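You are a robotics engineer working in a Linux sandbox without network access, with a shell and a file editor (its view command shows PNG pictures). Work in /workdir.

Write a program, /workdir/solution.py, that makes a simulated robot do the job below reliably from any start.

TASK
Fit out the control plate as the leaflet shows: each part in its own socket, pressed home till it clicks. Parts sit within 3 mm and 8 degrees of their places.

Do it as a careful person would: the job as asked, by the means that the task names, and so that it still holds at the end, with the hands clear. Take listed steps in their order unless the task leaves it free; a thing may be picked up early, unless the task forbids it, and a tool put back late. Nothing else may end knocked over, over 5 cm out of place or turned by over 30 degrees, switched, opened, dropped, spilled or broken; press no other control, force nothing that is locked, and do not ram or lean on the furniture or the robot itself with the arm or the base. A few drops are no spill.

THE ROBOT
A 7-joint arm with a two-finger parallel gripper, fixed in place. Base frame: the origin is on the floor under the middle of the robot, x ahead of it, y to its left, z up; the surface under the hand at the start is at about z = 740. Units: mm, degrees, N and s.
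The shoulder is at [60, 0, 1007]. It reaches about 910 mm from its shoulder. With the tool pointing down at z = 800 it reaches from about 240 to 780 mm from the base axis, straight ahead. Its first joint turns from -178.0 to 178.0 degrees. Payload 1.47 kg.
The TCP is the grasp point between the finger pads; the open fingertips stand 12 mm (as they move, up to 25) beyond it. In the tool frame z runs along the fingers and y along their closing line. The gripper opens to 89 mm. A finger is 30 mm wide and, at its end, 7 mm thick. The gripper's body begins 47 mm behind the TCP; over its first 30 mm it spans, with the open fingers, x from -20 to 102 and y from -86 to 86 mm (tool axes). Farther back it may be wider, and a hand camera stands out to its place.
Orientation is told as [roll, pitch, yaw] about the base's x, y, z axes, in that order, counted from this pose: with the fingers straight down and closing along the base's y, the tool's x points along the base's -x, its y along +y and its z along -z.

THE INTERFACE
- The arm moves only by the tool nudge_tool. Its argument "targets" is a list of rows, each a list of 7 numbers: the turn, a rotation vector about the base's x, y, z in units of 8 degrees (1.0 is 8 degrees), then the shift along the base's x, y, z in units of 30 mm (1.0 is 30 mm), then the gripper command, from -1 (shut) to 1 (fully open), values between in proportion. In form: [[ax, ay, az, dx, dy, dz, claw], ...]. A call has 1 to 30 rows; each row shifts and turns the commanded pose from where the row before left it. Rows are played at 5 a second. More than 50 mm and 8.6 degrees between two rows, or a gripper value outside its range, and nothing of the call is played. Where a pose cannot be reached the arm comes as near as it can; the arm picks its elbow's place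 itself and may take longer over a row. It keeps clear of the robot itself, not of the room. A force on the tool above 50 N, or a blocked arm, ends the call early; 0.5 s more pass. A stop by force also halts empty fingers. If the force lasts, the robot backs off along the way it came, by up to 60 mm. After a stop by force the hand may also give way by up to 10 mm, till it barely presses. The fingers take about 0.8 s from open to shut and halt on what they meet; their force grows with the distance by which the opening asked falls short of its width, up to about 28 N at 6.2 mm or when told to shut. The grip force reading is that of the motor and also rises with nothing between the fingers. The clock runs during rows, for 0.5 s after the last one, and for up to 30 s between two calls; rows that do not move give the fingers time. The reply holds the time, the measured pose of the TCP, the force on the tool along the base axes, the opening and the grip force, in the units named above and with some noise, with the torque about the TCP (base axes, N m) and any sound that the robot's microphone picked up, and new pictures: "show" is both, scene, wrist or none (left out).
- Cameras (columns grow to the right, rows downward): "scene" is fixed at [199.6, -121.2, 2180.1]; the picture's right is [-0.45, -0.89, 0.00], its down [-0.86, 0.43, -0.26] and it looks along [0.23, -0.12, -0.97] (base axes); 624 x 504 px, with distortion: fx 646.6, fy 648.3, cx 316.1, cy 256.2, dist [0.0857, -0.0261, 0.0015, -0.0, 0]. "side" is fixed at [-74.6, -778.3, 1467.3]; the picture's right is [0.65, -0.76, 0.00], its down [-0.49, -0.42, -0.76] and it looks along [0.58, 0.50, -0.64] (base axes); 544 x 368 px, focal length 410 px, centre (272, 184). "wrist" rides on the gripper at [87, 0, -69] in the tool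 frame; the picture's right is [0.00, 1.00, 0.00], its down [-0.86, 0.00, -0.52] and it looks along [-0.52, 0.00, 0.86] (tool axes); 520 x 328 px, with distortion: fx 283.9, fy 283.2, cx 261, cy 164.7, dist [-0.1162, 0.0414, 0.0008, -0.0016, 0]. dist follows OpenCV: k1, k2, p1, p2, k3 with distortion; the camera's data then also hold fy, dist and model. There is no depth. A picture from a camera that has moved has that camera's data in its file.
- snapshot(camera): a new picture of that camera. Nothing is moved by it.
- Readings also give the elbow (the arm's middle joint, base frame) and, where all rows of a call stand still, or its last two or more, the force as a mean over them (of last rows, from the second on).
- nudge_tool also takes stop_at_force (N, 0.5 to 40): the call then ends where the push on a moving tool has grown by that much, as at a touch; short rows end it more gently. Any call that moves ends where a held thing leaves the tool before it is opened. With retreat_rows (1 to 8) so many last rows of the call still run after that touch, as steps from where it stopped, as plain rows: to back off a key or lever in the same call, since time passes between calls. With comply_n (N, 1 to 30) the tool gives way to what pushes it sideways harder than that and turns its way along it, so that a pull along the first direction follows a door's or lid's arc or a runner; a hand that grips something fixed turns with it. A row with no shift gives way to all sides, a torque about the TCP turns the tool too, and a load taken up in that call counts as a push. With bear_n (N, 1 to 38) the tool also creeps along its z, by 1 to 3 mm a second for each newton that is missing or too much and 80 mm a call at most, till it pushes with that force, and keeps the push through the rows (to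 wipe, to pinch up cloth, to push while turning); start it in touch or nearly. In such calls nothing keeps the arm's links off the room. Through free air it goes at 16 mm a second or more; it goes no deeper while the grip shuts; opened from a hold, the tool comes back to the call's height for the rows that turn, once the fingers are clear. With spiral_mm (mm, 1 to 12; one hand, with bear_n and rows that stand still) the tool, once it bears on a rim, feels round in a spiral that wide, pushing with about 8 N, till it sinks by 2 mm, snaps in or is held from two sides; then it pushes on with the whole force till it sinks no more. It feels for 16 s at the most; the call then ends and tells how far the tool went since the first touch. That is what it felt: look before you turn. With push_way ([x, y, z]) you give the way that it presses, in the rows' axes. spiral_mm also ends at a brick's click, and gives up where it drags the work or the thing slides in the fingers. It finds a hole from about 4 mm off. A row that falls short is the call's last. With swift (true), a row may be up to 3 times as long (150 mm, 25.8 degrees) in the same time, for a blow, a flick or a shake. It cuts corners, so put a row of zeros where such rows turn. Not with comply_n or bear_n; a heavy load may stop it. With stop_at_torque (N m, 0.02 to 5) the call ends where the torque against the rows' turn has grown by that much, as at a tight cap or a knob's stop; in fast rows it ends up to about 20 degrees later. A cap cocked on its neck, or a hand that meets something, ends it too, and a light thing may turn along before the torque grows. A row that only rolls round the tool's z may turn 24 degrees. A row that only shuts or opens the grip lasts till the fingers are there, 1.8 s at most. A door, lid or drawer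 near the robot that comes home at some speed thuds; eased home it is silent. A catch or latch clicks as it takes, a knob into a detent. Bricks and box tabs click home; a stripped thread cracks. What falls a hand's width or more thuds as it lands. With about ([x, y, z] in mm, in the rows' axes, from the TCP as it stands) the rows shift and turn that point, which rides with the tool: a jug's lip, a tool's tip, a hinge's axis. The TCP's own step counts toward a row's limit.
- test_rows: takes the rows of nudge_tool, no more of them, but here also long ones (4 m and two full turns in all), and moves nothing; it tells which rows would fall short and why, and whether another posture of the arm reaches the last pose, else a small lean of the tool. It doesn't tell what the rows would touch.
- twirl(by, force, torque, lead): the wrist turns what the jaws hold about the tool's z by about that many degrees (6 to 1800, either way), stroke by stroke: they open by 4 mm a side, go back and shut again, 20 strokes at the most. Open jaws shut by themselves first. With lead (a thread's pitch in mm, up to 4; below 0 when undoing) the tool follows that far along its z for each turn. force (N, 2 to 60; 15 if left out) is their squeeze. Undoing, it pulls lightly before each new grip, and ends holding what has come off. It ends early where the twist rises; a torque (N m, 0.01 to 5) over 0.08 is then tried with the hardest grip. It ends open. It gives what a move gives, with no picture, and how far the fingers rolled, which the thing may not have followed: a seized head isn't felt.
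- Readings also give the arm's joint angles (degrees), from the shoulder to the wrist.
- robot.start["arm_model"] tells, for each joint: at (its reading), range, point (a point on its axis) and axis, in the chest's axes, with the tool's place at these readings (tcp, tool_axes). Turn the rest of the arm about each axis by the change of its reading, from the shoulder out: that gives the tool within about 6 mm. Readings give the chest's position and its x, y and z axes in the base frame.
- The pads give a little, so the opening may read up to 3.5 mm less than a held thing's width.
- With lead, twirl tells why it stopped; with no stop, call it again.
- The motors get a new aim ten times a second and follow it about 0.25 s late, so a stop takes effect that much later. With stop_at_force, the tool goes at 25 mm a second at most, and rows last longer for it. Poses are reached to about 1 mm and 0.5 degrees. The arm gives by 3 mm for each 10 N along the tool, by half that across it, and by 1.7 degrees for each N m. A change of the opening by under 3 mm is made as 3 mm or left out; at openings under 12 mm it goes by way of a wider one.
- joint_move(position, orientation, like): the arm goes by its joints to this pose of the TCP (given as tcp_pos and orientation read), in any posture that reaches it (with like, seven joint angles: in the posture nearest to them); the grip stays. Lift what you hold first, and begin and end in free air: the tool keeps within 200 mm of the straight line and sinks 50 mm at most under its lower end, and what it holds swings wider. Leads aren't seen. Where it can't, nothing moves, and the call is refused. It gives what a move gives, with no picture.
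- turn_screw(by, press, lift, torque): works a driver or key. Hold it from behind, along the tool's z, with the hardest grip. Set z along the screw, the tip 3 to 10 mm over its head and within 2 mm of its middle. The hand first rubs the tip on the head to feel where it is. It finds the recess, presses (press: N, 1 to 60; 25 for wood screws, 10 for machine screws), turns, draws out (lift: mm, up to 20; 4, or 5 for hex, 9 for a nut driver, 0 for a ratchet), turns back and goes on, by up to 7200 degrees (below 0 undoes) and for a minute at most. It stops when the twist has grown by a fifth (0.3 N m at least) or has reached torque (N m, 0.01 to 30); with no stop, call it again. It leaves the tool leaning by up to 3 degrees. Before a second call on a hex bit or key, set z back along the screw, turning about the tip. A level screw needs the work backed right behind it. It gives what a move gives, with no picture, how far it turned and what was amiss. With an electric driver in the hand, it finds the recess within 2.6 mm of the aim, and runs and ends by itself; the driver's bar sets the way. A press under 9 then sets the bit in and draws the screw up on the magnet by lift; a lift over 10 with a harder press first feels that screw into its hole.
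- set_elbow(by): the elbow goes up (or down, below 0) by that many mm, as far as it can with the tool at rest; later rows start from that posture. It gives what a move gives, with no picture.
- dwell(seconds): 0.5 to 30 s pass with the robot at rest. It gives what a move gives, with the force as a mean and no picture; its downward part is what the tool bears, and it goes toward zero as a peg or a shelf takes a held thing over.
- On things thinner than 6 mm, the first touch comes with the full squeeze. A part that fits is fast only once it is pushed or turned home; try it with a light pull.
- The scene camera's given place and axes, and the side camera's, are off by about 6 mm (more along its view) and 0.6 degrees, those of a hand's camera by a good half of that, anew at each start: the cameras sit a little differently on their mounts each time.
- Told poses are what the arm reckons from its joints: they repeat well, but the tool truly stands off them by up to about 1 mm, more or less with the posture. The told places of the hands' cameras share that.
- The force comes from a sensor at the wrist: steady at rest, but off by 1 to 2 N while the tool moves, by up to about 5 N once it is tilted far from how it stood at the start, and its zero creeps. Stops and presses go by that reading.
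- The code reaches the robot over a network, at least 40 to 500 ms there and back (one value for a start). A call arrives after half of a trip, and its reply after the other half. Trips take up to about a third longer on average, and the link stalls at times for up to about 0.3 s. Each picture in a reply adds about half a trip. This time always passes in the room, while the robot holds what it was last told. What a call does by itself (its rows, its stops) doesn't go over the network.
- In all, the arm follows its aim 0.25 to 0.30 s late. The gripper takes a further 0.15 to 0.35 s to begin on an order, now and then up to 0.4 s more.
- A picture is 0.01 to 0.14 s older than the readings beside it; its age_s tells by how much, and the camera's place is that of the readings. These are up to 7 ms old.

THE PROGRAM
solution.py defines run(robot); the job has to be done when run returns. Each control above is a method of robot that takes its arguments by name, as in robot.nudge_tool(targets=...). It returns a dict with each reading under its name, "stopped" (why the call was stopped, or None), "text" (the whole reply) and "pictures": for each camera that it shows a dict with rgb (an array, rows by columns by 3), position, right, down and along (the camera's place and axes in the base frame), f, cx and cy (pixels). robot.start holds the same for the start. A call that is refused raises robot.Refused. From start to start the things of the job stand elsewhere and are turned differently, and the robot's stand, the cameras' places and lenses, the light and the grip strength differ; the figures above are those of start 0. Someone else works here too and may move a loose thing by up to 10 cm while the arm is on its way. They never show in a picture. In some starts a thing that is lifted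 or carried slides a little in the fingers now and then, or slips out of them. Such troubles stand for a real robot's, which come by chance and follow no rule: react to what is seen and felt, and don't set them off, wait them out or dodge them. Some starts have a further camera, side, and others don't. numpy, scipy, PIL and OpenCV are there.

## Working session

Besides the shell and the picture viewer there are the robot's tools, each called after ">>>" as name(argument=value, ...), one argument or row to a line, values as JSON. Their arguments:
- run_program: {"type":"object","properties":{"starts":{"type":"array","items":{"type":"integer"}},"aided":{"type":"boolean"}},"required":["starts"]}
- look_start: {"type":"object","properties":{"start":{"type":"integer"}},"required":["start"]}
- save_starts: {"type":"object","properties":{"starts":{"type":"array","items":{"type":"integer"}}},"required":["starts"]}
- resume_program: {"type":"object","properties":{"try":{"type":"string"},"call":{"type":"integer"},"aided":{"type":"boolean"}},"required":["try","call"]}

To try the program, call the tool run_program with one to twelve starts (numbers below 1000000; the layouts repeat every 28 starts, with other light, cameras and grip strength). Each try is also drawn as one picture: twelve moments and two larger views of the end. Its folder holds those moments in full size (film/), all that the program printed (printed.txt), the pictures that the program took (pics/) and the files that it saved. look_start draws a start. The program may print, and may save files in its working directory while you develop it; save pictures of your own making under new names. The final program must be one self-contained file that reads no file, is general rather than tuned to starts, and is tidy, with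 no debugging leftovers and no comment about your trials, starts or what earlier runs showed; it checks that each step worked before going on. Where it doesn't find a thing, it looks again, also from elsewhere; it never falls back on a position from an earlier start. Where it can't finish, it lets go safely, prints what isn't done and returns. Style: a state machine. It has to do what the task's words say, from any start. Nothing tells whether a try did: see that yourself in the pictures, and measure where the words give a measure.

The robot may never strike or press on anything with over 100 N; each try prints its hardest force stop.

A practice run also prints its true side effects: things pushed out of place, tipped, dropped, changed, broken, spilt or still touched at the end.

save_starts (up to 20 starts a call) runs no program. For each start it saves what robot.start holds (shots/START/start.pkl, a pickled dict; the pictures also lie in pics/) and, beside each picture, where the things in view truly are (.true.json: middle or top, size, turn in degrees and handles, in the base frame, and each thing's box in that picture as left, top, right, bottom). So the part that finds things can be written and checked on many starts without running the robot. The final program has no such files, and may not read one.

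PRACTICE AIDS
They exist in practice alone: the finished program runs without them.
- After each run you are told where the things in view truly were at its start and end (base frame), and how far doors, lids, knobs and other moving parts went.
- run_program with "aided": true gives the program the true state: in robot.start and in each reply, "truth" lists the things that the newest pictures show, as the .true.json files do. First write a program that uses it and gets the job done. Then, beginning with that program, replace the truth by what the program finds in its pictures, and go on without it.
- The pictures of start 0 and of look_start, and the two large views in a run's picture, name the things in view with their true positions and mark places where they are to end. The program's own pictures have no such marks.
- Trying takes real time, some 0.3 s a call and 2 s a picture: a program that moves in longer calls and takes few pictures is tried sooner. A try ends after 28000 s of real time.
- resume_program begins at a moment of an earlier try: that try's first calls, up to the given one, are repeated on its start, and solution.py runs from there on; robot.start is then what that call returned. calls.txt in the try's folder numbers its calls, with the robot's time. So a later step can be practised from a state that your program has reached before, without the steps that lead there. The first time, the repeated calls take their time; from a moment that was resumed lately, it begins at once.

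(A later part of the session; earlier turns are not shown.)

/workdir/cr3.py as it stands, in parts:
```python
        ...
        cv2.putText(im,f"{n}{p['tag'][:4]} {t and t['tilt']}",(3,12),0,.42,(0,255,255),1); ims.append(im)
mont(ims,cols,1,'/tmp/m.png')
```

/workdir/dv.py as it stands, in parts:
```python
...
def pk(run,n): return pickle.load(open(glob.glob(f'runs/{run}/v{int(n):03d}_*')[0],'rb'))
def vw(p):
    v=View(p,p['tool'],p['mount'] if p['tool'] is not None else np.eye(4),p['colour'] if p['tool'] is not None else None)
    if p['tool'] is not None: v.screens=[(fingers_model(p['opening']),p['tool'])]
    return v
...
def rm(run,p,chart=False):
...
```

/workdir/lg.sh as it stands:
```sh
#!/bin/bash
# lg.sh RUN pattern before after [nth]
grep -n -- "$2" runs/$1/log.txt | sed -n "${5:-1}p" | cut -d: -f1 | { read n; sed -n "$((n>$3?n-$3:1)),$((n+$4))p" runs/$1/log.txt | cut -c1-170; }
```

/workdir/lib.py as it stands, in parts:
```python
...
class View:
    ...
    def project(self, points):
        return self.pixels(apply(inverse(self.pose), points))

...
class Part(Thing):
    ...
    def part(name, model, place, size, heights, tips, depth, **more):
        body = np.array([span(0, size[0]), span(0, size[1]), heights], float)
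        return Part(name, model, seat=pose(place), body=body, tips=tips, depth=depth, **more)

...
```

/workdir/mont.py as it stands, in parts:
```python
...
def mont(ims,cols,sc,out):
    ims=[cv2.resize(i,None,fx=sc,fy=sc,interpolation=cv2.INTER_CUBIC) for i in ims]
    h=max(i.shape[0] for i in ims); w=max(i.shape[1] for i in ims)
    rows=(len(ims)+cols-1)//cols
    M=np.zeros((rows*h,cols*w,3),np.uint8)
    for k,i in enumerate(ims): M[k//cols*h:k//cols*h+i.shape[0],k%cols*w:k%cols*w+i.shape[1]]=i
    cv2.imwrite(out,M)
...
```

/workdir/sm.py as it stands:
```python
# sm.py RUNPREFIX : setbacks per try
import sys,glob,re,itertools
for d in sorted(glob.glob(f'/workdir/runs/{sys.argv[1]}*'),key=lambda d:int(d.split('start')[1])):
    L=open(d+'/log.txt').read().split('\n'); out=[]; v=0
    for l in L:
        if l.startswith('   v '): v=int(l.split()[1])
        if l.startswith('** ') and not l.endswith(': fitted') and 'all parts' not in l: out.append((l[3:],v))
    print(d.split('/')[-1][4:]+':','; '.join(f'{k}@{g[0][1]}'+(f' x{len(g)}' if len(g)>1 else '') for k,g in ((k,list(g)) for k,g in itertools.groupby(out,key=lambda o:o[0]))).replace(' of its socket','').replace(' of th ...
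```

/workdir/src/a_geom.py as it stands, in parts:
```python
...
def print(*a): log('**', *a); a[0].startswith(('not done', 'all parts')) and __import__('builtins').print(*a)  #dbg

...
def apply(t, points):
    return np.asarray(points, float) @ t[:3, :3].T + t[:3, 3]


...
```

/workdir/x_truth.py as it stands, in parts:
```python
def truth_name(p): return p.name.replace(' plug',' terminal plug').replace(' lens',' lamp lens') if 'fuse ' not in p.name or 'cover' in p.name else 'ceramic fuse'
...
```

>>> run_program(
  starts=[30,31,36,37,69,44,74,75,50,82],
  aided=true,
)

```text
start 30: the program ran to its end; ended at 1202 s after 728 calls; force stops 0; side effects: none; picture: runs/019_start30/film.png
truly, at the start (base frame, mm): control plate middle [403.0, -191.0, 762.0], turned -8.0 degrees; control box middle [656.0, -47.0, 767.0], turned 54.0 degrees; orange relay middle [572.0, -36.0, 751.0], turned -15.0 degrees; blue relay middle [628.0, -143.0, 751.0], turned -135.0 degrees; yellow relay middle [549.0, -500.0, 751.0], turned -55.0 degrees; flame card middle [563.0, 88.0, 770.0], turned -87.0 degrees; green terminal plug middle [504.0, -35.0, 748.0], turned -16.0 degrees; brown terminal plug middle [692.0, 57.0, 748.0], turned 165.0 degrees; white terminal plug middle [685.0, 209.0, 748.0], turned -39.0 degrees; ceramic fuse middle [431.0, -505.0, 747.0], turned -36.0 degrees; ceramic fuse middle [679.0, -248.0, 747.0], turned -172.0 degrees; fuse cover middle [354.0, -376.0, 753.0], turned -138.0 degrees; red lamp lens middle [717.0, -502.0, 749.0], turned -32.0 degrees; green lamp lens middle [624.0, -246.0, 749.0], turned 98.0 degrees; timer knob middle [414.0, 218.0, 749.0], turned 128.0 degrees; fuse cradle middle [560.0, -395.0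, 744.0], turned -90.0 degrees
truly, at the end (base frame, mm): control plate middle [403.0, -191.0, 762.0], turned -8.0 degrees; control box middle [352.0, -137.0, 780.0], turned -8.0 degrees; orange relay middle [447.0, -151.0, 777.0], turned -8.0 degrees; blue relay middle [487.0, -157.0, 777.0], turned -8.0 degrees; yellow relay middle [528.0, -163.0, 777.0], turned -8.0 degrees; flame card middle [408.0, -145.0, 779.0], turned -8.0 degrees; green terminal plug middle [289.0, -224.0, 767.0], turned -9.0 degrees; brown terminal plug middle [338.0, -232.0, 767.0], turned -9.0 degrees; white terminal plug middle [376.0, -237.0, 767.0], turned -8.0 degrees; ceramic fuse middle [437.0, -232.0, 769.0], turned -8.0 degrees; ceramic fuse middle [433.0, -256.0, 769.0], turned 172.0 degrees; fuse cover middle [434.0, -244.0, 769.0], turned -8.0 degrees; red lamp lens middle [491.0, -232.0, 768.0], turned 19.0 degrees; green lamp lens middle [486.0, -270.0, 768.0], turned 111.0 degrees; timer knob middle [519.0, -255.0, 769.0], turned -8.0 degrees; plug block middle [561.0, 121.0, 746.0], turned -87.0 degrees
all parts are fitted

start 31: the program ran to its end; ended at 1272 s after 767 calls; force stops 0; side effects: none; picture: runs/019_start31/film.png
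truly, at the start (base frame, mm): control plate middle [645.0, -38.0, 762.0], turned 95.0 degrees; control box middle [470.0, -105.0, 767.0], turned 38.0 degrees; orange relay middle [505.0, -229.0, 751.0], turned -82.0 degrees; blue relay middle [449.0, -384.0, 751.0], turned 171.0 degrees; yellow relay middle [395.0, -503.0, 751.0], turned -35.0 degrees; flame card middle [585.0, 192.0, 770.0], turned -90.0 degrees; green terminal plug middle [739.0, 225.0, 748.0], turned 93.0 degrees; brown terminal plug middle [469.0, -9.0, 748.0], turned -58.0 degrees; white terminal plug middle [505.0, 77.0, 748.0], turned -140.0 degrees; ceramic fuse middle [399.0, -219.0, 747.0], turned -83.0 degrees; ceramic fuse middle [708.0, -236.0, 747.0], turned 113.0 degrees; fuse cover middle [640.0, -441.0, 753.0], turned -23.0 degrees; red lamp lens middle [695.0, -359.0, 749.0], turned -56.0 degrees; green lamp lens middle [421.0, 327.0, 749.0], turned 147.0 degrees; timer knob middle [499.0, 134.0, 749.0], turned 139.0 degrees; plug block middle [585.0, 225.0, 746.0], turned -90.0 degrees
truly, at the end (base frame, mm): control plate middle [642.0, -37.0, 762.0], turned 96.0 degrees; control box middle [602.0, -99.0, 781.0], turned 96.0 degrees; orange relay middle [593.0, -4.0, 777.0], turned 96.0 degrees; blue relay middle [589.0, 37.0, 777.0], turned 96.0 degrees; yellow relay middle [585.0, 78.0, 777.0], turned 96.0 degrees; flame card middle [597.0, -42.0, 779.0], turned 96.0 degrees; green terminal plug middle [703.0, -140.0, 767.0], turned 96.0 degrees; brown terminal plug middle [698.0, -90.0, 767.0], turned 96.0 degrees; white terminal plug middle [694.0, -52.0, 767.0], turned 96.0 degrees; ceramic fuse middle [674.0, 6.0, 769.0], turned -84.0 degrees; ceramic fuse middle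 [699.0, 8.0, 769.0], turned 96.0 degrees; fuse cover middle [686.0, 7.0, 769.0], turned -84.0 degrees; red lamp lens middle [661.0, 59.0, 768.0], turned 110.0 degrees; green lamp lens middle [699.0, 63.0, 768.0], turned -150.0 degrees; timer knob middle [677.0, 92.0, 769.0], turned 97.0 degrees; plug block middle [585.0, 225.0, 746.0], turned -90.0 degrees
all parts are fitted

start 36: the program ran to its end; ended at 1662 s after 1053 calls; force stops 0; side effects: none; picture: runs/019_start36/film.png
truly, at the start (base frame, mm): control plate middle [576.0, -240.0, 762.0], turned -98.0 degrees; control box middle [486.0, -36.0, 767.0], turned -45.0 degrees; orange relay middle [371.0, -562.0, 751.0], turned 134.0 degrees; blue relay middle [277.0, -402.0, 751.0], turned 162.0 degrees; yellow relay middle [402.0, -382.0, 751.0], turned -30.0 degrees; flame card middle [535.0, 42.0, 770.0], turned -90.0 degrees; green terminal plug middle [475.0, 177.0, 748.0], turned -30.0 degrees; brown terminal plug middle [612.0, -34.0, 748.0], turned 88.0 degrees; white terminal plug middle [438.0, -112.0, 748.0], turned 139.0 degrees; ceramic fuse middle [438.0, -479.0, 747.0], turned -121.0 degrees; ceramic fuse middle [706.0, -454.0, 747.0], turned 125.0 degrees; fuse cover middle [565.0, -687.0, 753.0], turned 52.0 degrees; red lamp lens middle [375.0, -233.0, 749.0], turned -176.0 degrees; green lamp lens middle [757.0, -12.0, 749.0], turned 163.0 degrees; timer knob middle [305.0, -55.0, 749.0], turned -170.0 degrees
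truly, at the end (base frame, mm): control plate middle [576.0, -240.0, 762.0], turned -98.0 degrees; control box middle [630.0, -188.0, 781.0], turned -98.0 degrees; orange relay middle [617.0, -284.0, 777.0], turned -98.0 degrees; blue relay middle [611.0, -324.0, 777.0], turned -98.0 degrees; yellow relay middle [605.0, -365.0, 777.0], turned -98.0 degrees; flame card middle [622.0, -245.0, 779.0], turned -98.0 degrees; green terminal plug middle [542.0, -125.0, 767.0], turned -98.0 degrees; brown terminal plug middle [535.0, -176.0, 767.0], turned -98.0 degrees; white terminal plug middle [529.0, -213.0, 767.0], turned -98.0 degrees; ceramic fuse middle [536.0, -274.0, 769.0], turned -98.0 degrees; ceramic fuse middle [511.0, -271.0, 769.0], turned 82.0 degrees; fuse cover middle [523.0, -272.0, 769.0], turned 82.0 degrees; red lamp lens middle [536.0, -329.0, 768.0], turned 116.0 degrees; green lamp lens middle [498.0, -324.0, 768.0], turned 64.0 degrees; timer knob middle [391.0, -260.0, 751.0], turned -17.0 degrees; plug block middle [535.0, 75.0, 746.0], turned -90.0 degrees
not done: timer knob

start 37: the program ran to its end; ended at 1385 s after 835 calls; force stops 0; side effects: none; picture: runs/019_start37/film.png
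truly, at the start (base frame, mm): control plate middle [440.0, -249.0, 762.0], turned -149.0 degrees; control box middle [628.0, -35.0, 767.0], turned -67.0 degrees; orange relay middle [379.0, -605.0, 751.0], turned 56.0 degrees; blue relay middle [652.0, -364.0, 751.0], turned 16.0 degrees; yellow relay middle [722.0, -215.0, 751.0], turned 101.0 degrees; flame card middle [544.0, 59.0, 770.0], turned -103.0 degrees; green terminal plug middle [689.0, 150.0, 748.0], turned -145.0 degrees; brown terminal plug middle [723.0, -47.0, 748.0], turned 155.0 degrees; white terminal plug middle [469.0, 142.0, 748.0], turned -37.0 degrees; ceramic fuse middle [737.0, -272.0, 747.0], turned 25.0 degrees; ceramic fuse middle [646.0, -294.0, 747.0], turned 145.0 degrees; fuse cover middle [525.0, -488.0, 753.0], turned -92.0 degrees; red lamp lens middle [368.0, -432.0, 749.0], turned -116.0 degrees; green lamp lens middle [650.0, -227.0, 749.0], turned -130.0 degrees; timer knob middle [653.0, -125.0, 749.0], turned -63.0 degrees; plug block middle [552.0, 91.0, 746.0], turned -103.0 degrees
truly, at the end (base frame, mm): control plate middle [440.0, -249.0, 762.0], turned -149.0 degrees; control box middle [514.0, -258.0, 780.0], turned -149.0 degrees; orange relay middle [432.0, -308.0, 777.0], turned -149.0 degrees; blue relay middle [396.0, -329.0, 777.0], turned -149.0 degrees; yellow relay middle [361.0, -350.0, 777.0], turned -149.0 degrees; flame card middle [465.0, -288.0, 779.0], turned -149.0 degrees; green terminal plug middle [507.0, -150.0, 767.0], turned -149.0 degrees; brown terminal plug middle [464.0, -175.0, 767.0], turned -149.0 degrees; white terminal plug middle [432.0, -195.0, 767.0], turned -149.0 degrees; ceramic fuse middle [389.0, -238.0, 770.0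], turned 31.0 degrees; ceramic fuse middle [376.0, -217.0, 770.0], turned -149.0 degrees; fuse cover middle [382.0, -228.0, 769.0], turned 31.0 degrees; red lamp lens middle [345.0, -273.0, 768.0], turned -42.0 degrees; green lamp lens middle [326.0, -241.0, 768.0], turned -66.0 degrees; timer knob middle [309.0, -273.0, 769.0], turned -151.0 degrees; plug block middle [552.0, 91.0, 746.0], turned -103.0 degrees
all parts are fitted

start 69: the program ran to its end; ended at 1205 s after 734 calls; force stops 0; side effects: none; picture: runs/019_start69/film.png
truly, at the start (base frame, mm): control plate middle [560.0, -29.0, 762.0], turned -92.0 degrees; control box middle [727.0, 210.0, 767.0], turned -46.0 degrees; orange relay middle [496.0, -278.0, 751.0], turned -48.0 degrees; blue relay middle [713.0, -163.0, 751.0], turned -112.0 degrees; yellow relay middle [685.0, -303.0, 751.0], turned -172.0 degrees; flame card middle [585.0, 242.0, 770.0], turned -90.0 degrees; green terminal plug middle [612.0, 188.0, 748.0], turned 158.0 degrees; brown terminal plug middle [415.0, 157.0, 748.0], turned 32.0 degrees; white terminal plug middle [383.0, 261.0, 748.0], turned -83.0 degrees; ceramic fuse middle [480.0, -341.0, 747.0], turned 151.0 degrees; ceramic fuse middle [403.0, -131.0, 747.0], turned 41.0 degrees; fuse cover middle [565.0, -383.0, 753.0], turned -48.0 degrees; red lamp lens middle [413.0, -429.0, 749.0], turned 100.0 degrees; green lamp lens middle [632.0, 413.0, 749.0], turned 152.0 degrees; timer knob middle [713.0, 307.0, 749.0], turned 74.0 degrees; fuse cradle middle [610.0, -245.0, 744.0], turned -90.0 degrees
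truly, at the end (base frame, mm): control plate middle [560.0, -29.0, 762.0], turned -92.0 degrees; control box middle [608.0, 28.0, 781.0], turned -92.0 degrees; orange relay middle [605.0, -68.0, 777.0], turned -92.0 degrees; blue relay middle [604.0, -109.0, 777.0], turned -92.0 degrees; yellow relay middle [602.0, -150.0, 777.0], turned -92.0 degrees; flame card middle [607.0, -29.0, 779.0], turned -92.0 degrees; green terminal plug middle [513.0, 81.0, 767.0], turned -91.0 degrees; brown terminal plug middle [512.0, 31.0, 767.0], turned -91.0 degrees; white terminal plug middle [511.0, -7.0, 767.0], turned -92.0 degrees; ceramic fuse middle [498.0, -66.0, 769.0], turned 88.0 degrees; ceramic fuse middle [523.0, -67.0, 769.0], turned -92.0 degrees; fuse cover middle [511.0, -66.0, 769.0], turned -92.0 degrees; red lamp lens middle [529.0, -122.0, 768.0], turned 65.0 degrees; green lamp lens middle [491.0, -121.0, 768.0], turned 10.0 degrees; timer knob middle [509.0, -152.0, 769.0], turned -92.0 degrees; fuse cradle middle [610.0, -245.0, 744.0], turned -90.0 degrees
all parts are fitted

start 44: the program ran to its end; ended at 1150 s after 711 calls; force stops 0; side effects: none; picture: runs/019_start44/film.png
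truly, at the start (base frame, mm): control plate middle [590.0, -90.0, 762.0], turned -90.0 degrees; control box middle [542.0, 119.0, 767.0], turned 44.0 degrees; orange relay middle [513.0, -446.0, 751.0], turned 171.0 degrees; blue relay middle [452.0, -43.0, 751.0], turned -49.0 degrees; yellow relay middle [667.0, -511.0, 751.0], turned 64.0 degrees; flame card middle [602.0, 205.0, 770.0], turned -84.0 degrees; green terminal plug middle [419.0, 311.0, 748.0], turned 82.0 degrees; brown terminal plug middle [445.0, 169.0, 748.0], turned -81.0 degrees; white terminal plug middle [355.0, 162.0, 748.0], turned -59.0 degrees; ceramic fuse middle [624.0, -277.0, 747.0], turned 4.0 degrees; ceramic fuse middle [451.0, -311.0, 747.0], turned 109.0 degrees; fuse cover middle [691.0, -374.0, 753.0], turned 111.0 degrees; red lamp lens middle [709.0, -170.0, 749.0], turned 176.0 degrees; green lamp lens middle [428.0, 90.0, 749.0], turned 150.0 degrees; timer knob middle [658.0, 327.0, 749.0], turned 86.0 degrees; fuse cradle middle [585.0, -346.0, 744.0], turned -81.0 degrees
truly, at the end (base frame, mm): control plate middle [590.0, -90.0, 762.0], turned -90.0 degrees; control box middle [636.0, -32.0, 781.0], turned -90.0 degrees; orange relay middle [636.0, -128.0, 777.0], turned -90.0 degrees; blue relay middle [636.0, -169.0, 777.0], turned -90.0 degrees; yellow relay middle [636.0, -210.0, 777.0], turned -90.0 degrees; flame card middle [637.0, -89.0, 779.0], turned -90.0 degrees; green terminal plug middle [540.0, 18.0, 767.0], turned -90.0 degrees; brown terminal plug middle [540.0, -32.0, 767.0], turned -90.0 degrees; white terminal plug middle [540.0, -70.0, 767.0], turned -90.0 degrees; ceramic fuse middle [555.0, -130.0, 769.0], turned -90.0 degrees; ceramic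 fuse middle [530.0, -129.0, 769.0], turned 90.0 degrees; fuse cover middle [542.0, -129.0, 769.0], turned 90.0 degrees; red lamp lens middle [562.0, -184.0, 768.0], turned 93.0 degrees; green lamp lens middle [524.0, -184.0, 768.0], turned 51.0 degrees; timer knob middle [543.0, -215.0, 769.0], turned -93.0 degrees; plug block middle [598.0, 238.0, 746.0], turned -84.0 degrees
all parts are fitted

start 74: the program ran to its end; ended at 1602 s after 950 calls; force stops 0; side effects: none; picture: runs/019_start74/film.png
truly, at the start (base frame, mm): control plate middle [547.0, -159.0, 762.0], turned -90.0 degrees; control box middle [306.0, -33.0, 767.0], turned 57.0 degrees; orange relay middle [656.0, -528.0, 751.0], turned -68.0 degrees; blue relay middle [307.0, -563.0, 751.0], turned -156.0 degrees; yellow relay middle [367.0, -213.0, 751.0], turned -56.0 degrees; flame card middle [541.0, 85.0, 770.0], turned -91.0 degrees; green terminal plug middle [353.0, 115.0, 748.0], turned 15.0 degrees; brown terminal plug middle [653.0, 210.0, 748.0], turned 161.0 degrees; white terminal plug middle [425.0, -254.0, 748.0], turned 25.0 degrees; ceramic fuse middle [579.0, -462.0, 747.0], turned 163.0 degrees; ceramic fuse middle [506.0, -603.0, 747.0], turned 32.0 degrees; fuse cover middle [399.0, -418.0, 753.0], turned -18.0 degrees; red lamp lens middle [509.0, -528.0, 749.0], turned 174.0 degrees; green lamp lens middle [633.0, 34.0, 749.0], turned 103.0 degrees; timer knob middle [666.0, 77.0, 749.0], turned 172.0 degrees
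truly, at the end (base frame, mm): control plate middle [547.0, -159.0, 762.0], turned -90.0 degrees; control box middle [593.0, -101.0, 781.0], turned -90.0 degrees; orange relay middle [592.0, -197.0, 777.0], turned -90.0 degrees; blue relay middle [592.0, -238.0, 777.0], turned -90.0 degrees; yellow relay middle [592.0, -279.0, 777.0], turned -90.0 degrees; flame card middle [593.0, -158.0, 779.0], turned -90.0 degrees; green terminal plug middle [497.0, -51.0, 767.0], turned -91.0 degrees; brown terminal plug middle [497.0, -101.0, 767.0], turned -91.0 degrees; white terminal plug middle [497.0, -139.0, 767.0], turned -90.0 degrees; ceramic fuse middle [511.0, -199.0, 770.0], turned 90.0 degrees; ceramic fuse middle [95.0, -179.0, 53.0], turned 7.0 degrees; fuse cover middle [399.0, -418.0, 753.0], turned -18.0 degrees; red lamp lens middle [518.0, -253.0, 768.0], turned 136.0 degrees; green lamp lens middle [480.0, -253.0, 768.0], turned 15.0 degrees; timer knob middle [499.0, -284.0, 769.0], turned -88.0 degrees; plug block middle [541.0, 118.0, 746.0], turned -91.0 degrees
not done: fuse 2, fuse cover

start 75: the program ran to its end; ended at 1163 s after 747 calls; force stops 0; side effects: none; picture: runs/019_start75/film.png
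truly, at the start (base frame, mm): control plate middle [610.0, -85.0, 762.0], turned -94.0 degrees; control box middle [422.0, -50.0, 767.0], turned -18.0 degrees; orange relay middle [415.0, -278.0, 751.0], turned 71.0 degrees; blue relay middle [488.0, -314.0, 751.0], turned -5.0 degrees; yellow relay middle [752.0, -267.0, 751.0], turned -30.0 degrees; flame card middle [594.0, 125.0, 770.0], turned -90.0 degrees; green terminal plug middle [684.0, 269.0, 748.0], turned -62.0 degrees; brown terminal plug middle [384.0, 38.0, 748.0], turned -112.0 degrees; white terminal plug middle [427.0, 190.0, 748.0], turned 148.0 degrees; ceramic fuse middle [469.0, -493.0, 747.0], turned -21.0 degrees; ceramic fuse middle [713.0, -454.0, 747.0], turned -109.0 degrees; fuse cover middle [636.0, -564.0, 753.0], turned -123.0 degrees; red lamp lens middle [329.0, -340.0, 749.0], turned 89.0 degrees; green lamp lens middle [504.0, 256.0, 749.0], turned 16.0 degrees; timer knob middle [757.0, -174.0, 749.0], turned -176.0 degrees; fuse cradle middle [610.0, -345.0, 744.0], turned -90.0 degrees
truly, at the end (base frame, mm): control plate middle [610.0, -85.0, 762.0], turned -94.0 degrees; control box middle [660.0, -30.0, 781.0], turned -94.0 degrees; orange relay middle [653.0, -126.0, 777.0], turned -94.0 degrees; blue relay middle [650.0, -167.0, 777.0], turned -94.0 degrees; yellow relay middle [648.0, -208.0, 777.0], turned -94.0 degrees; flame card middle [656.0, -87.0, 779.0], turned -94.0 degrees; green terminal plug middle [568.0, 26.0, 767.0], turned -94.0 degrees; brown terminal plug middle [564.0, -24.0, 767.0], turned -94.0 degrees; white terminal plug middle [562.0, -61.0, 767.0], turned -94.0 degrees; ceramic fuse middle [547.0, -120.0, 769.0], turned -94.0 degrees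; ceramic fuse middle [572.0, -122.0, 769.0], turned -94.0 degrees; fuse cover middle [559.0, -121.0, 769.0], turned -94.0 degrees; red lamp lens middle [576.0, -177.0, 768.0], turned 35.0 degrees; green lamp lens middle [538.0, -174.0, 768.0], turned -118.0 degrees; timer knob middle [554.0, -206.0, 769.0], turned -92.0 degrees; plug block middle [594.0, 158.0, 746.0], turned -90.0 degrees
all parts are fitted

start 50: the program ran to its end; ended at 1106 s after 686 calls; force stops 0; side effects: none; picture: runs/019_start50/film.png
truly, at the start (base frame, mm): control plate middle [561.0, -39.0, 762.0], turned -90.0 degrees; control box middle [304.0, 252.0, 767.0], turned 157.0 degrees; orange relay middle [296.0, -398.0, 751.0], turned -51.0 degrees; blue relay middle [452.0, -215.0, 751.0], turned 10.0 degrees; yellow relay middle [388.0, -295.0, 751.0], turned -28.0 degrees; flame card middle [552.0, 187.0, 770.0], turned -72.0 degrees; green terminal plug middle [690.0, 97.0, 748.0], turned 135.0 degrees; brown terminal plug middle [664.0, 215.0, 748.0], turned 119.0 degrees; white terminal plug middle [353.0, 127.0, 748.0], turned -120.0 degrees; ceramic fuse middle [392.0, -117.0, 747.0], turned -177.0 degrees; ceramic fuse middle [414.0, -39.0, 747.0], turned 36.0 degrees; fuse cover middle [353.0, -501.0, 753.0], turned -78.0 degrees; red lamp lens middle [465.0, -525.0, 749.0], turned -111.0 degrees; green lamp lens middle [411.0, 202.0, 749.0], turned 94.0 degrees; timer knob middle [458.0, 377.0, 749.0], turned -58.0 degrees; fuse cradle middle [560.0, -295.0, 744.0], turned -90.0 degrees
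truly, at the end (base frame, mm): control plate middle [561.0, -38.0, 762.0], turned -90.0 degrees; control box middle [607.0, 19.0, 781.0], turned -90.0 degrees; orange relay middle [607.0, -77.0, 777.0], turned -90.0 degrees; blue relay middle [607.0, -118.0, 777.0], turned -90.0 degrees; yellow relay middle [607.0, -159.0, 777.0], turned -90.0 degrees; flame card middle [607.0, -38.0, 779.0], turned -90.0 degrees; green terminal plug middle [511.0, 70.0, 767.0], turned -90.0 degrees; brown terminal plug middle [511.0, 20.0, 767.0], turned -91.0 degrees; white terminal plug middle [511.0, -19.0, 767.0], turned -90.0 degrees; ceramic fuse middle [500.0, -78.0, 769.0], turned 90.0 degrees; ceramic fuse middle [525.0, -78.0, 769.0], turned -90.0 degrees; fuse cover middle [513.0, -77.0, 769.0], turned -90.0 degrees; red lamp lens middle [533.0, -132.0, 768.0], turned -146.0 degrees; green lamp lens middle [495.0, -132.0, 768.0], turned -31.0 degrees; timer knob middle [514.0, -163.0, 769.0], turned -93.0 degrees; plug block middle [542.0, 218.0, 746.0], turned -72.0 degrees
all parts are fitted

start 82: the program ran to its end; ended at 1371 s after 781 calls; force stops 0; side effects: none; picture: runs/019_start82/film.png
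truly, at the start (base frame, mm): control plate middle [649.0, -97.0, 762.0], turned -90.0 degrees; control box middle [586.0, 353.0, 767.0], turned 131.0 degrees; orange relay middle [692.0, -482.0, 751.0], turned -178.0 degrees; blue relay middle [467.0, -121.0, 751.0], turned 173.0 degrees; yellow relay middle [740.0, -278.0, 751.0], turned 27.0 degrees; flame card middle [635.0, 192.0, 770.0], turned -90.0 degrees; green terminal plug middle [755.0, 170.0, 748.0], turned -97.0 degrees; brown terminal plug middle [570.0, 105.0, 748.0], turned 96.0 degrees; white terminal plug middle [437.0, 97.0, 748.0], turned -35.0 degrees; ceramic fuse middle [452.0, -289.0, 747.0], turned 51.0 degrees; ceramic fuse middle [764.0, -35.0, 747.0], turned 81.0 degrees; fuse cover middle [498.0, -372.0, 753.0], turned -177.0 degrees; red lamp lens middle [573.0, -395.0, 749.0], turned 109.0 degrees; green lamp lens middle [824.0, 231.0, 749.0], turned 31.0 degrees; timer knob middle [887.0, 169.0, 749.0], turned -174.0 degrees; fuse cradle middle [660.0, -295.0, 744.0], turned -90.0 degrees
truly, at the end (base frame, mm): control plate middle [649.0, -97.0, 762.0], turned -91.0 degrees; control box middle [695.0, -39.0, 781.0], turned -91.0 degrees; orange relay middle [694.0, -135.0, 777.0], turned -91.0 degrees; blue relay middle [694.0, -176.0, 777.0], turned -91.0 degrees; yellow relay middle [694.0, -217.0, 777.0], turned -91.0 degrees; flame card middle [695.0, -96.0, 779.0], turned -91.0 degrees; green terminal plug middle [600.0, 11.0, 767.0], turned -90.0 degrees; brown terminal plug middle [599.0, -38.0, 767.0], turned -91.0 degrees; white terminal plug middle [599.0, -76.0, 767.0], turned -90.0 degrees; ceramic fuse middle [613.0, -136.0, 769.0], turned -91.0 degrees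; ceramic fuse middle [588.0, -136.0, 769.0], turned 89.0 degrees; fuse cover middle [600.0, -135.0, 769.0], turned 89.0 degrees; red lamp lens middle [620.0, -190.0, 768.0], turned 54.0 degrees; green lamp lens middle [582.0, -190.0, 768.0], turned -72.0 degrees; timer knob middle [601.0, -221.0, 769.0], turned -88.0 degrees; plug block middle [635.0, 225.0, 746.0], turned -90.0 degrees
all parts are fitted
```

```bash
cd /workdir; python3 sm.py 019
```

```text
start30: control box: slid@17; flame card: stayed on the rim@23; orange relay: slipped out@27 | presses 0
start31: flame card: stayed on the rim@22; fuse 2: stayed on the rim@69 | presses 0
start36: orange relay: not gripped as meant@25; timer knob: has moved@94 x24; not done: timer knob@171 | presses 0
start37: flame card: stayed on the rim@22; white plug: not gripped as meant@62 x2; fuse 2: stayed on the rim@91 | presses 0
start44:  | presses 0
start50: fuse 2: not gripped as meant@69 | presses 0
start69:  | presses 0
start74: blue relay: no room for the hand@32; fuse 2: slipped out@70; fuse 2: not where it was@72; fuse 2: not found@74; fuse 2: not where it was@84; fuse 2: not found@88 x2; fuse 2: not where it was@100; fuse 2: not found@104 x2; fuse 2: not where it was@116; fuse 2: not found@120 x2; fuse 2: not where it was@132; fuse 2: not found@136 x2; fuse 2: not where it was@148; fuse 2: not found@152 x2; fuse 2: not where it was@164; fuse 2: not found@168 x2; fuse 2: not where it was@180; fuse 2: not found@184 x2; not done: fuse 2, fuse cover@202 | presses 0
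start75: brown plug: not reached@50 | presses 0
start82:  | presses 0
```

```bash
cd /workdir && grep -n "fuse 2" runs/019_start74/log.txt | head -3; awk '/FIND fuse 2/{f=1} f{print; n++} n>75{exit}' runs/019_start74/log.txt | cut -c1-220
```

```text
337:791 #497 FIND fuse 2
340:797 #501 PLAN fuse 2
342:797 #501 APPROACH fuse 2
791 #497 FIND fuse 2
   v 67 find
   found [ 0.83 1.09 -0.07] 2.17 up [0. 0. 1.] 0.75 0.75 rival -1.51 key 
797 #501 PLAN fuse 2
   move [ 506. -603. 740.] 10 71.0 51.0 71.0 (10, array([ 360., -275.]))
797 #501 APPROACH fuse 2
   v 68 approach
   found [-0.12 -0.07 -0.19] 0.11 up [ 0. -0. 1.] 0.68 0.82 rival -1.5 key 
801 #504 GRASP fuse 2
   grip [-0.5 -0.21 0.17] 50.7 27.1 [0.7 0.3 0. ]
811 #510 CARRY fuse 2
   route (40, 4, [[448, -39], [448, -130], [185, -39], [119, -184]])
   v 69 held
   held [ 0.15 0.01 0.01 0.06 -0. -0.16] 0.77 0.81
820 #517 SET_DOWN fuse 2
   set [-0.22 0.41 -0.54] [0.8 0.3 0.1]
828 #522 PLAN fuse 2
   move [ 360. -275. 740.] 0 34.0 14.0 18.0 fit
828 #522 APPROACH fuse 2
   v 70 approach
   found [ 0.01 -0.27 -0.03] 0.16 up [ 0. -0. 1.] 0.68 0.73 rival -1.41 key 
836 #527 GRASP fuse 2
   grip [-0.61 -0.03 0.24] 13.5 27.8 [0.6 0.4 0.1]
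850 #536 CARRY fuse 2
   route (40, 2, [[116, -187], [39, -61]])
   ~ 852.8 None the held thing left the tool; the commanded pose is now the [ 485.4 -199.6 812.3]
852 #538 LOST fuse 2
   lost after 4.2 height 40.23 on plate [ 40.5 -61.48 71.93] 0.0
   ~ 854.2 thud  [ 485.2 -199.9 812.4]
** fuse 2: slipped out of the fingers
856 #540 FIND fuse 2
   v 71 find
   found [-0.34 2.34 0.06] 3.11 up [0. 0. 1.] 0.39 -0.48 rival 0.09 key 
   v 72 key
   found [ 8.93 -6.81 -0.02] 6.81 up [-0. 0. 1.] 0.13 -0.41 rival 1.09 key 
** fuse 2: not where it was
866 #547 SEARCH fuse 2
   v 73 search
   v 74 search
   found [-294.34 -32.99 -0.01] 0.84 up [0. 0. 1.] 0.33 0.34 rival -0.67 key 
   found [-293.88 32.45 -0.01] 1.48 up [0. 0. 1.] 0.39 0.27 rival -0.66 key 
   found [-294.08 -28.71 0.02] 0.45 up [-0. 0. 1.] 0.38 0.24 rival -0.62 key 
** fuse 2: not found
876 #553 SEARCH fuse 2
876 #553 SURVEY fuse 2
   v 76 survey
   v 77 survey
   v 78 survey
   v 80 survey
   v 81 survey
   v 82 survey
   plate [ 547.45 -159.13 740.57] -90.14 0.68
   stock fuse 2:MISSING
   fixtures 0.51/0.53 0.54/0.68 0.72/0.80 strangers 0
904 #569 FIND fuse 2
   v 83 find
   found [0.01 2.74 0.05] 2.43 up [0. 0. 1.] 0.35 -0.47 rival 0.12 key 
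   v 84 key
   found [0.41 2.21 0.19] 7.5 up [ 0. -0. 1.] 0.22 -0.49 rival 0.27 key 
** fuse 2: not where it was
918 #575 SEARCH fuse 2
   v 85 search
   v 86 search
   found [-383.44 157.92 -0. ] 43.9 up [-0. 0. 1.] 0.27 0.76 rival -1.07 key 
   found [-377.43 232.68 0.03] 42.84 up [-0. 0. 1.] 0.32 0.65 rival -1.07 key 
   found [-383.44 157.92 -0. ] 43.9 up [-0. 0. 1.] 0.27 0.38 rival -0.01 key 
   v 87 search
   v 88 search
   found [0.07 1.58 0.02] 1.14 up [ 0. -0. 1.] 0.48 -0.5 rival 0.02 key 
   found [-0.39 2.8 0.02] 0.02 up [0. 0. 1.] 0.58 -0.44 rival -0.14 key 
   found [0.03 2.17 0.1 ] 1.53 up [ 0. -0. 1.] 0.41 -0.46 rival 0.05 key 
** fuse 2: not found
940 #587 SEARCH fuse 2
   v 89 search
   v 90 search
   found [-293.56 -27. -0. ] 0.0 up [0. 0. 1.] 0.43 0.33 rival -0.75 key 
```

```bash
cd /workdir && for f in runs/01[3-9]_*/log.txt; do awk -v f=$f '/ LOST /{p=$4" "$5} /lost after/{print substr(f,6,12), p, $0; g=1} g&&/found \[/{print "        ->",$0; g=0}' $f; done | cut -c1-170 | grep -A1 -E "fuse [12]|lens|knob" | head -80; echo; for f in runs/01[3-9]_*/log.txt; do grep -h " LOST " $f | cut -d' ' -f4-; done | sort | uniq -c
```

```text
015_start48/ fuse 1    lost after 11.5 height 70.15 on plate [ 35.58 -38.42 98.94] 0.0
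        ->    found [8.56 7.34 0. ] 9.09 up [-0. 0. 1.] 0.16 0.83 rival -0.98 key 
--
019_start74/ fuse 2    lost after 4.2 height 40.23 on plate [ 40.5 -61.48 71.93] 0.0
        ->    found [-0.34 2.34 0.06] 3.11 up [0. 0. 1.] 0.39 -0.48 rival 0.09 key 

      3 blue relay
      4 brown plug
      2 control box
      2 flame card
      1 fuse 1
      1 fuse 2
      4 green plug
      3 orange relay
      6 white plug
      2 yellow relay
```

```bash
cd /workdir && awk '/FIND timer knob/{f=1} f{print; n++} n>45{exit}' runs/019_start36/log.txt | cut -c1-220
```

```text
1052 #660 FIND timer knob
   v 89 find
   found [ 0.75 0.28 -0.01] 179.97 up [ 0. -0. -1.] 0.82 0.74 rival -0.01 key 
1059 #666 PLAN timer knob
   move [305. -55. 758.] -30 43.6 23.6 43.6 (60, array([ 387., -237.]))
1059 #666 APPROACH timer knob
   v 90 approach
   found [ 0.36 0.71 -0.4 ] 0.03 up [ 0. -0. -1.] 0.79 0.71 rival -1.5 key 
1065 #669 GRASP timer knob
   grip [0.18 0.19 0.73] 23.3 28.4 [-0.2 -0.2 1.2]
1073 #674 CARRY timer knob
   route (25, 7, [[-162, -294], [10, -194]])
   v 91 held
   held [ 0.52 0.43 0.01 -0.04 -0.05 0.04] 0.69 0.88
1087 #685 SET_DOWN timer knob
   set [-0.34 0.04 0.17] [-0.2 -0.4 1.6]
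1096 #690 PLAN timer knob
   move [ 387. -237. 752.] 60 43.6 23.6 43.6 (-30, array([ 390., -245.]))
1096 #690 APPROACH timer knob
   v 92 approach
   found [2.16 0.35 0.07] 0.59 up [ 1. -0. 0.] 0.67 0.74 rival -1.41 key 
1117 #705 GRASP timer knob
   grip [ 0.42 -0.2 -0.61] 23.3 27.9 [-0.2 -1.2 1.5]
1127 #711 CARRY timer knob
   route (25, 10, [[51, -171], [45, -177]])
   v 93 held
   held [-0.25 -0.06 0. 0.06 -0.02 -0.07] 0.64 0.76
1141 #723 SET_DOWN timer knob
   set [ 0.06 -0.31 0.79] [-0.5 -0.8 1. ]
1149 #728 PLAN timer knob
   move [ 390. -245. 740.] 0 43.6 23.6 35.6 fit
1149 #728 APPROACH timer knob
   v 94 approach
   found [-0.66 -0.51 -0.11] 128.6 up [-0. -0. 1.] 0.65 0.55 rival -0.04 key 
** timer knob: has moved
1157 #734 FIND timer knob
   v 95 find
   found [ 0.36 -0.39 0.11] 179.99 up [ 0. 0. -1.] 0.81 0.73 rival -0.0 key 
   v 96 key
   found [-0.04 0.02 -0.09] 7.67 up [ 0. 0. -1.] 0.85 0.72 rival 0.0 key 
1166 #741 PLAN timer knob
   move [ 390. -246. 758.] -30 43.6 23.6 43.6 (60, array([ 393., -252.]))
1166 #741 APPROACH timer knob
   v 97 approach
   found [-0.03 0.3 -0.19] 0.08 up [ 0. 0. -1.] 0.84 0.71 rival -1.55 key 
1174 #745 GRASP timer knob
```

```bash
cd /workdir && cat cr3.py; cat > cr4.py <<'E'
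# cr4.py half scale RUN:N ... crops about the part's known place
from dv import *
ims=[]; h=int(sys.argv[1]); sc=float(sys.argv[2])
for a in sys.argv[3:]:
    run,n=a.split(':')
    for n in n.split(','):
        p=pk(run,n); room,part=rm(run,p); v=vw(p)
        t=min([t for t in p['truth'] if t['name']==truth_name(part)],key=lambda t:np.linalg.norm(apply(part.at,part.model.middle)-t['centre']),default=None)
        c=v.project(np.array(t['centre'],float) if t else apply(part.at,part.model.middle)).astype(int); print(n,t and (t['centre'],t['tilt'],t.get('yaw')))
        im=cv2.getRectSubPix(v.rgb[...,::-1].copy(),(2*h,2*h),tuple(map(float,c))); im=(255*(im/255.)**.7).astype(np.uint8)
        im=cv2.resize(im,None,fx=sc,fy=sc,interpolation=cv2.INTER_CUBIC); cv2.putText(im,n,(3,14),0,.5,(0,0,255),1); ims.append(im)
mont(ims,max(1,int(1400/(2*h*sc))),1,'/tmp/m.png')
E
python3 cr4.py 32 4 019_start36:89,90,91,92,93,94,95,96,97,98
```

```text
# cr3.py half scale cols gamma run:n ... : crops round the true place of the current part
from dv import *
h,sc,cols,gam=int(sys.argv[1]),float(sys.argv[2]),int(sys.argv[3]),float(sys.argv[4]); ims=[]
for a in sys.argv[5:]:
    run,ns=a.split(':')
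    for n in ns.split(','):
        p=pk(run,n); room,part=rm(run,p); v=vw(p)
        ref=apply(p['tool']@inverse(p['hand']) if p['hand'] is not None else part.at,part.model.middle)
        t=min([t for t in p['truth'] if t['name']==truth_name(part)],key=lambda t:np.linalg.norm(ref-t['centre']),default=None)
        c=v.project(np.array(t['centre'] if t else ref,float)).astype(int).clip(h,[v.width-h,v.height-h])
        im=v.rgb[c[1]-h:c[1]+h,c[0]-h:c[0]+h,::-1]; im=cv2.resize((255*(im/255.)**gam).astype(np.uint8),None,fx=sc,fy=sc,interpolation=cv2.INTER_CUBIC)
        cv2.putText(im,f"{n}{p['tag'][:4]} {t and t['tilt']}",(3,12),0,.42,(0,255,255),1); ims.append(im)
mont(ims,cols,1,'/tmp/m.png')
89 ([305.0, -55.0, 749.0], 0, -170.0)
90 ([305.0, -55.0, 749.0], 0, -170.0)
91 ([389.0, -245.0, 764.0], 90, 18.0)
92 ([392.0, -244.0, 752.0], 90, 18.0)
93 ([390.0, -245.0, 760.0], 180, 173.0)
94 ([390.0, -246.0, 749.0], 180, 174.0)
95 ([390.0, -246.0, 749.0], 180, 174.0)
96 ([390.0, -246.0, 749.0], 180, 174.0)
97 ([390.0, -246.0, 749.0], 180, 174.0)
98 ([390.0, -260.0, 763.0], 90, -21.0)
```

View /tmp/m.png

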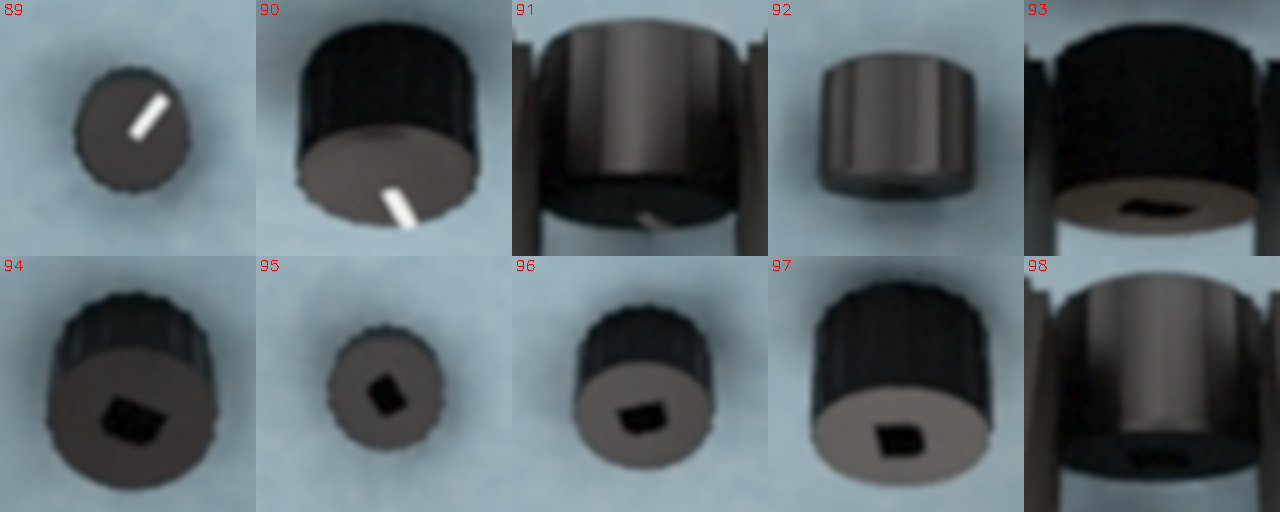

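```bash
cd /workdir && for r in 31 37; do ./lg.sh 019_start$r "fuse 2: stayed" 9 10; echo; done; ./lg.sh 019_start50 "fuse 2: not gripped" 9 12; echo;  ./lg.sh 019_start37 "white plug: not gripped" 9 22; echo; ./lg.sh 019_start36 "orange relay: not gripped" 9 10
```

```text
   grip [-0.03 -0.12 -0.46] 13.5 28.0 [-0.3 -0.4 -0.1]
901 #541 CARRY fuse 2
   route (70, 2, [[-204, -46], [39, -60]])
   v 69 held
   held [-0.3 -0.11 -0.03 -0.01 -0.15 -0.17] 0.73 0.36
   plate [ 0. -0.12 0.38] 0.1 0.7
907 #545 INSERT fuse 2
   ready [ 0.28 -0.32 8.49] aim [-0.3 -0. 0. ]
   pushed [-0.12 -0.82 3.99] [-0.4 -0.4 0.8] 0
** fuse 2: stayed on the rim of its socket
920 #553 CARRY fuse 2
   v 70 held
   held [ 0.63 -0.07 -0.45 -0. 0.01 -0.03] 0.73 0.38
   plate [ 0.13 -0.33 0.23] 0.12 0.7
922 #555 INSERT fuse 2
   ready [-0.53 0.17 9.09] aim [-0.32 0.2 0. ]
   ~ 930.0 snap stopped in row 17: the force on the tool changed by as much [702.1 7.6 794.1]
   pushed [ 0.07 0.77 -0.41] [ 0.2 -0.7 1.1] 1
935 #561 CHECK fuse 2
   v 71 check

   grip [-0.03 -0.13 -0.01] 13.6 28.0 [ 0.7 1.5 -0.6]
1126 #675 CARRY fuse 2
   route (40, 4, [[-154, 144], [-185, -130], [39, -130], [39, -60]])
   v 91 held
   held [ 0.17 0.3 0. -0. 0.01 0.11] 0.61 0.72
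   plate [-0.33 0.09 0.07] 0.15 0.64
1136 #682 INSERT fuse 2
   ready [-0.45 -0.05 9.1 ] aim [-0.25 0.17 0. ]
   pushed [ 0.25 -0.55 4.9 ] [0.5 1.4 0.4] 0
** fuse 2: stayed on the rim of its socket
1146 #688 CARRY fuse 2
   v 92 held
   held [-0.16 -0.27 -0.01 0.01 0. 0.04] 0.6 0.72
   plate [ 0.2 -0.22 0.34] 0.14 0.64
1148 #690 INSERT fuse 2
   ready [0.26 0.56 9.24] aim [0.1 0.38 0. ]
   ~ 1154.9 snap stopped in row 14: the force on the tool changed by as much [ 375.7 -217. 793.7]
   pushed [0.56 0.26 0.34] [ 0.6 1.5 -0.4] 1
1160 #696 CHECK fuse 2
   v 93 check

   v 68 find
   found [ 0.31 -0.17 -0.02] 3.49 up [0. 0. 1.] 0.75 0.87 rival -1.62 key 
830 #516 PLAN fuse 2
   move [ 392. -117. 740.] 0 34.0 14.0 18.0 fit
830 #516 APPROACH fuse 2
   v 69 approach
   found [0.31 0.27 0.03] 0.19 up [-0. 0. 1.] 0.7 0.81 rival -1.51 key 
834 #519 GRASP fuse 2
   grip [-0.09 0.24 -0.09] 0.0 22.2 [ 0. 0.4 -0.3]
** fuse 2: not gripped as meant
844 #525 FIND fuse 2
   v 70 find
   found [-80.76 -57.68 -0.03] 60.95 up [ 0. -0. 1.] 0.68 0.87 rival -2.18 key 
   v 71 key
   found [-0.21 0.1 0.06] 0.4 up [ 0. -0. 1.] 0.64 0.88 rival 0.01 key 
855 #533 PLAN fuse 2
   move [ 311. -175. 740.] 0 34.0 14.0 18.0 fit
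855 #533 APPROACH fuse 2
   v 72 approach
   found [-0.52 -0.09 0.1 ] 0.07 up [ 0. -0. 1.] 0.72 0.78 rival -1.5 key 
860 #536 GRASP fuse 2
   grip [-0.38 0.45 -0.73] 13.9 27.6 [ 0. 0.3 -0.2]

   v 61 find
   found [ 1.46 -1.83 0.23] 8.62 up [-0. 1. 0.] 0.68 0.96 rival -1.64 key 
753 #454 PLAN white plug
   move [477. 152. 748.] 10 36.5 28.5 48.5 (10, array([466., -21.]))
753 #454 APPROACH white plug
   v 62 approach
   found [ 0.11 -0.37 0.31] 0.57 up [-0. 1. -0.] 0.65 0.94 rival -1.59 key 
764 #457 GRASP white plug
   grip [0.95 0.39 2.82] 20.1 27.9 [-0.1 0.9 4.6]
** white plug: not gripped as meant
775 #463 FIND white plug
   v 63 find
   found [2.02 2.89 0.19] 1.15 up [-0. 1. -0.] 0.65 0.9 rival -0.29 key 
   v 64 key
   found [ 0.09 0.24 -0.39] 0.3 up [-0. 1. 0.] 0.67 0.89 rival -0.29 key 
787 #471 PLAN white plug
   move [480. 155. 748.] -10 36.5 28.5 48.5 (-10, array([464., -49.]))
787 #471 APPROACH white plug
   v 65 approach
   found [-0.11 0.09 0.2 ] 0.28 up [-0. 1. 0.] 0.66 0.84 rival -1.51 key 
800 #474 GRASP white plug
   grip [0.18 0.05 1.82] 20.4 28.3 [-0.7 0.7 3.8]
** white plug: not gripped as meant
814 #482 FIND white plug
   v 66 find
   found [ 2.67 2.63 -0.37] 1.63 up [-0. 1. 0.] 0.67 0.88 rival -0.21 key 
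   v 67 key
   found [-0.12 0.23 -0.02] 1.17 up [-0. 1. 0.] 0.68 0.87 rival -0.15 key 
827 #490 PLAN white plug
   move [482. 158. 748.] 40 36.5 28.5 48.5 (40, array([466., -21.]))
827 #490 APPROACH white plug
   v 68 approach

   v 24 find
   found [0.3 1.66 0.2 ] 2.46 up [1. 0. 0.] 0.69 0.93 rival -0.03 key 
169 #94 PLAN orange relay
   move [ 358. -548. 751.] 0 48.0 28.0 48.0 (0, array([ 339., -533.]))
169 #94 APPROACH orange relay
   v 25 approach
   found [0.15 0.32 0.13] 0.12 up [1. 0. 0.] 0.76 0.92 rival -1.68 key 
177 #97 GRASP orange relay
   grip [ 0.28 -0.12 0.04] 0.0 22.6 [-0.2 0.3 -0.2]
** orange relay: not gripped as meant
188 #103 FIND orange relay
   v 26 find
   found [-23.56 71.39 -0.14] 179.91 up [-1. 0. -0.] 0.74 0.91 rival -0.02 key 
   v 27 key
   found [-0.09 0.26 -0.43] 179.95 up [ 1. 0. -0.] 0.76 0.88 rival -0.04 key 
203 #111 PLAN orange relay
   move [ 337. -473. 751.] -30 48.0 28.0 48.0 (60, array([ 330., -500.]))
203 #111 APPROACH orange relay
   v 28 approach
   found [ 0.18 -0.18 0.08] 0.07 up [ 1. 0. -0.] 0.79 0.84 rival -1.63 key 0.35
```

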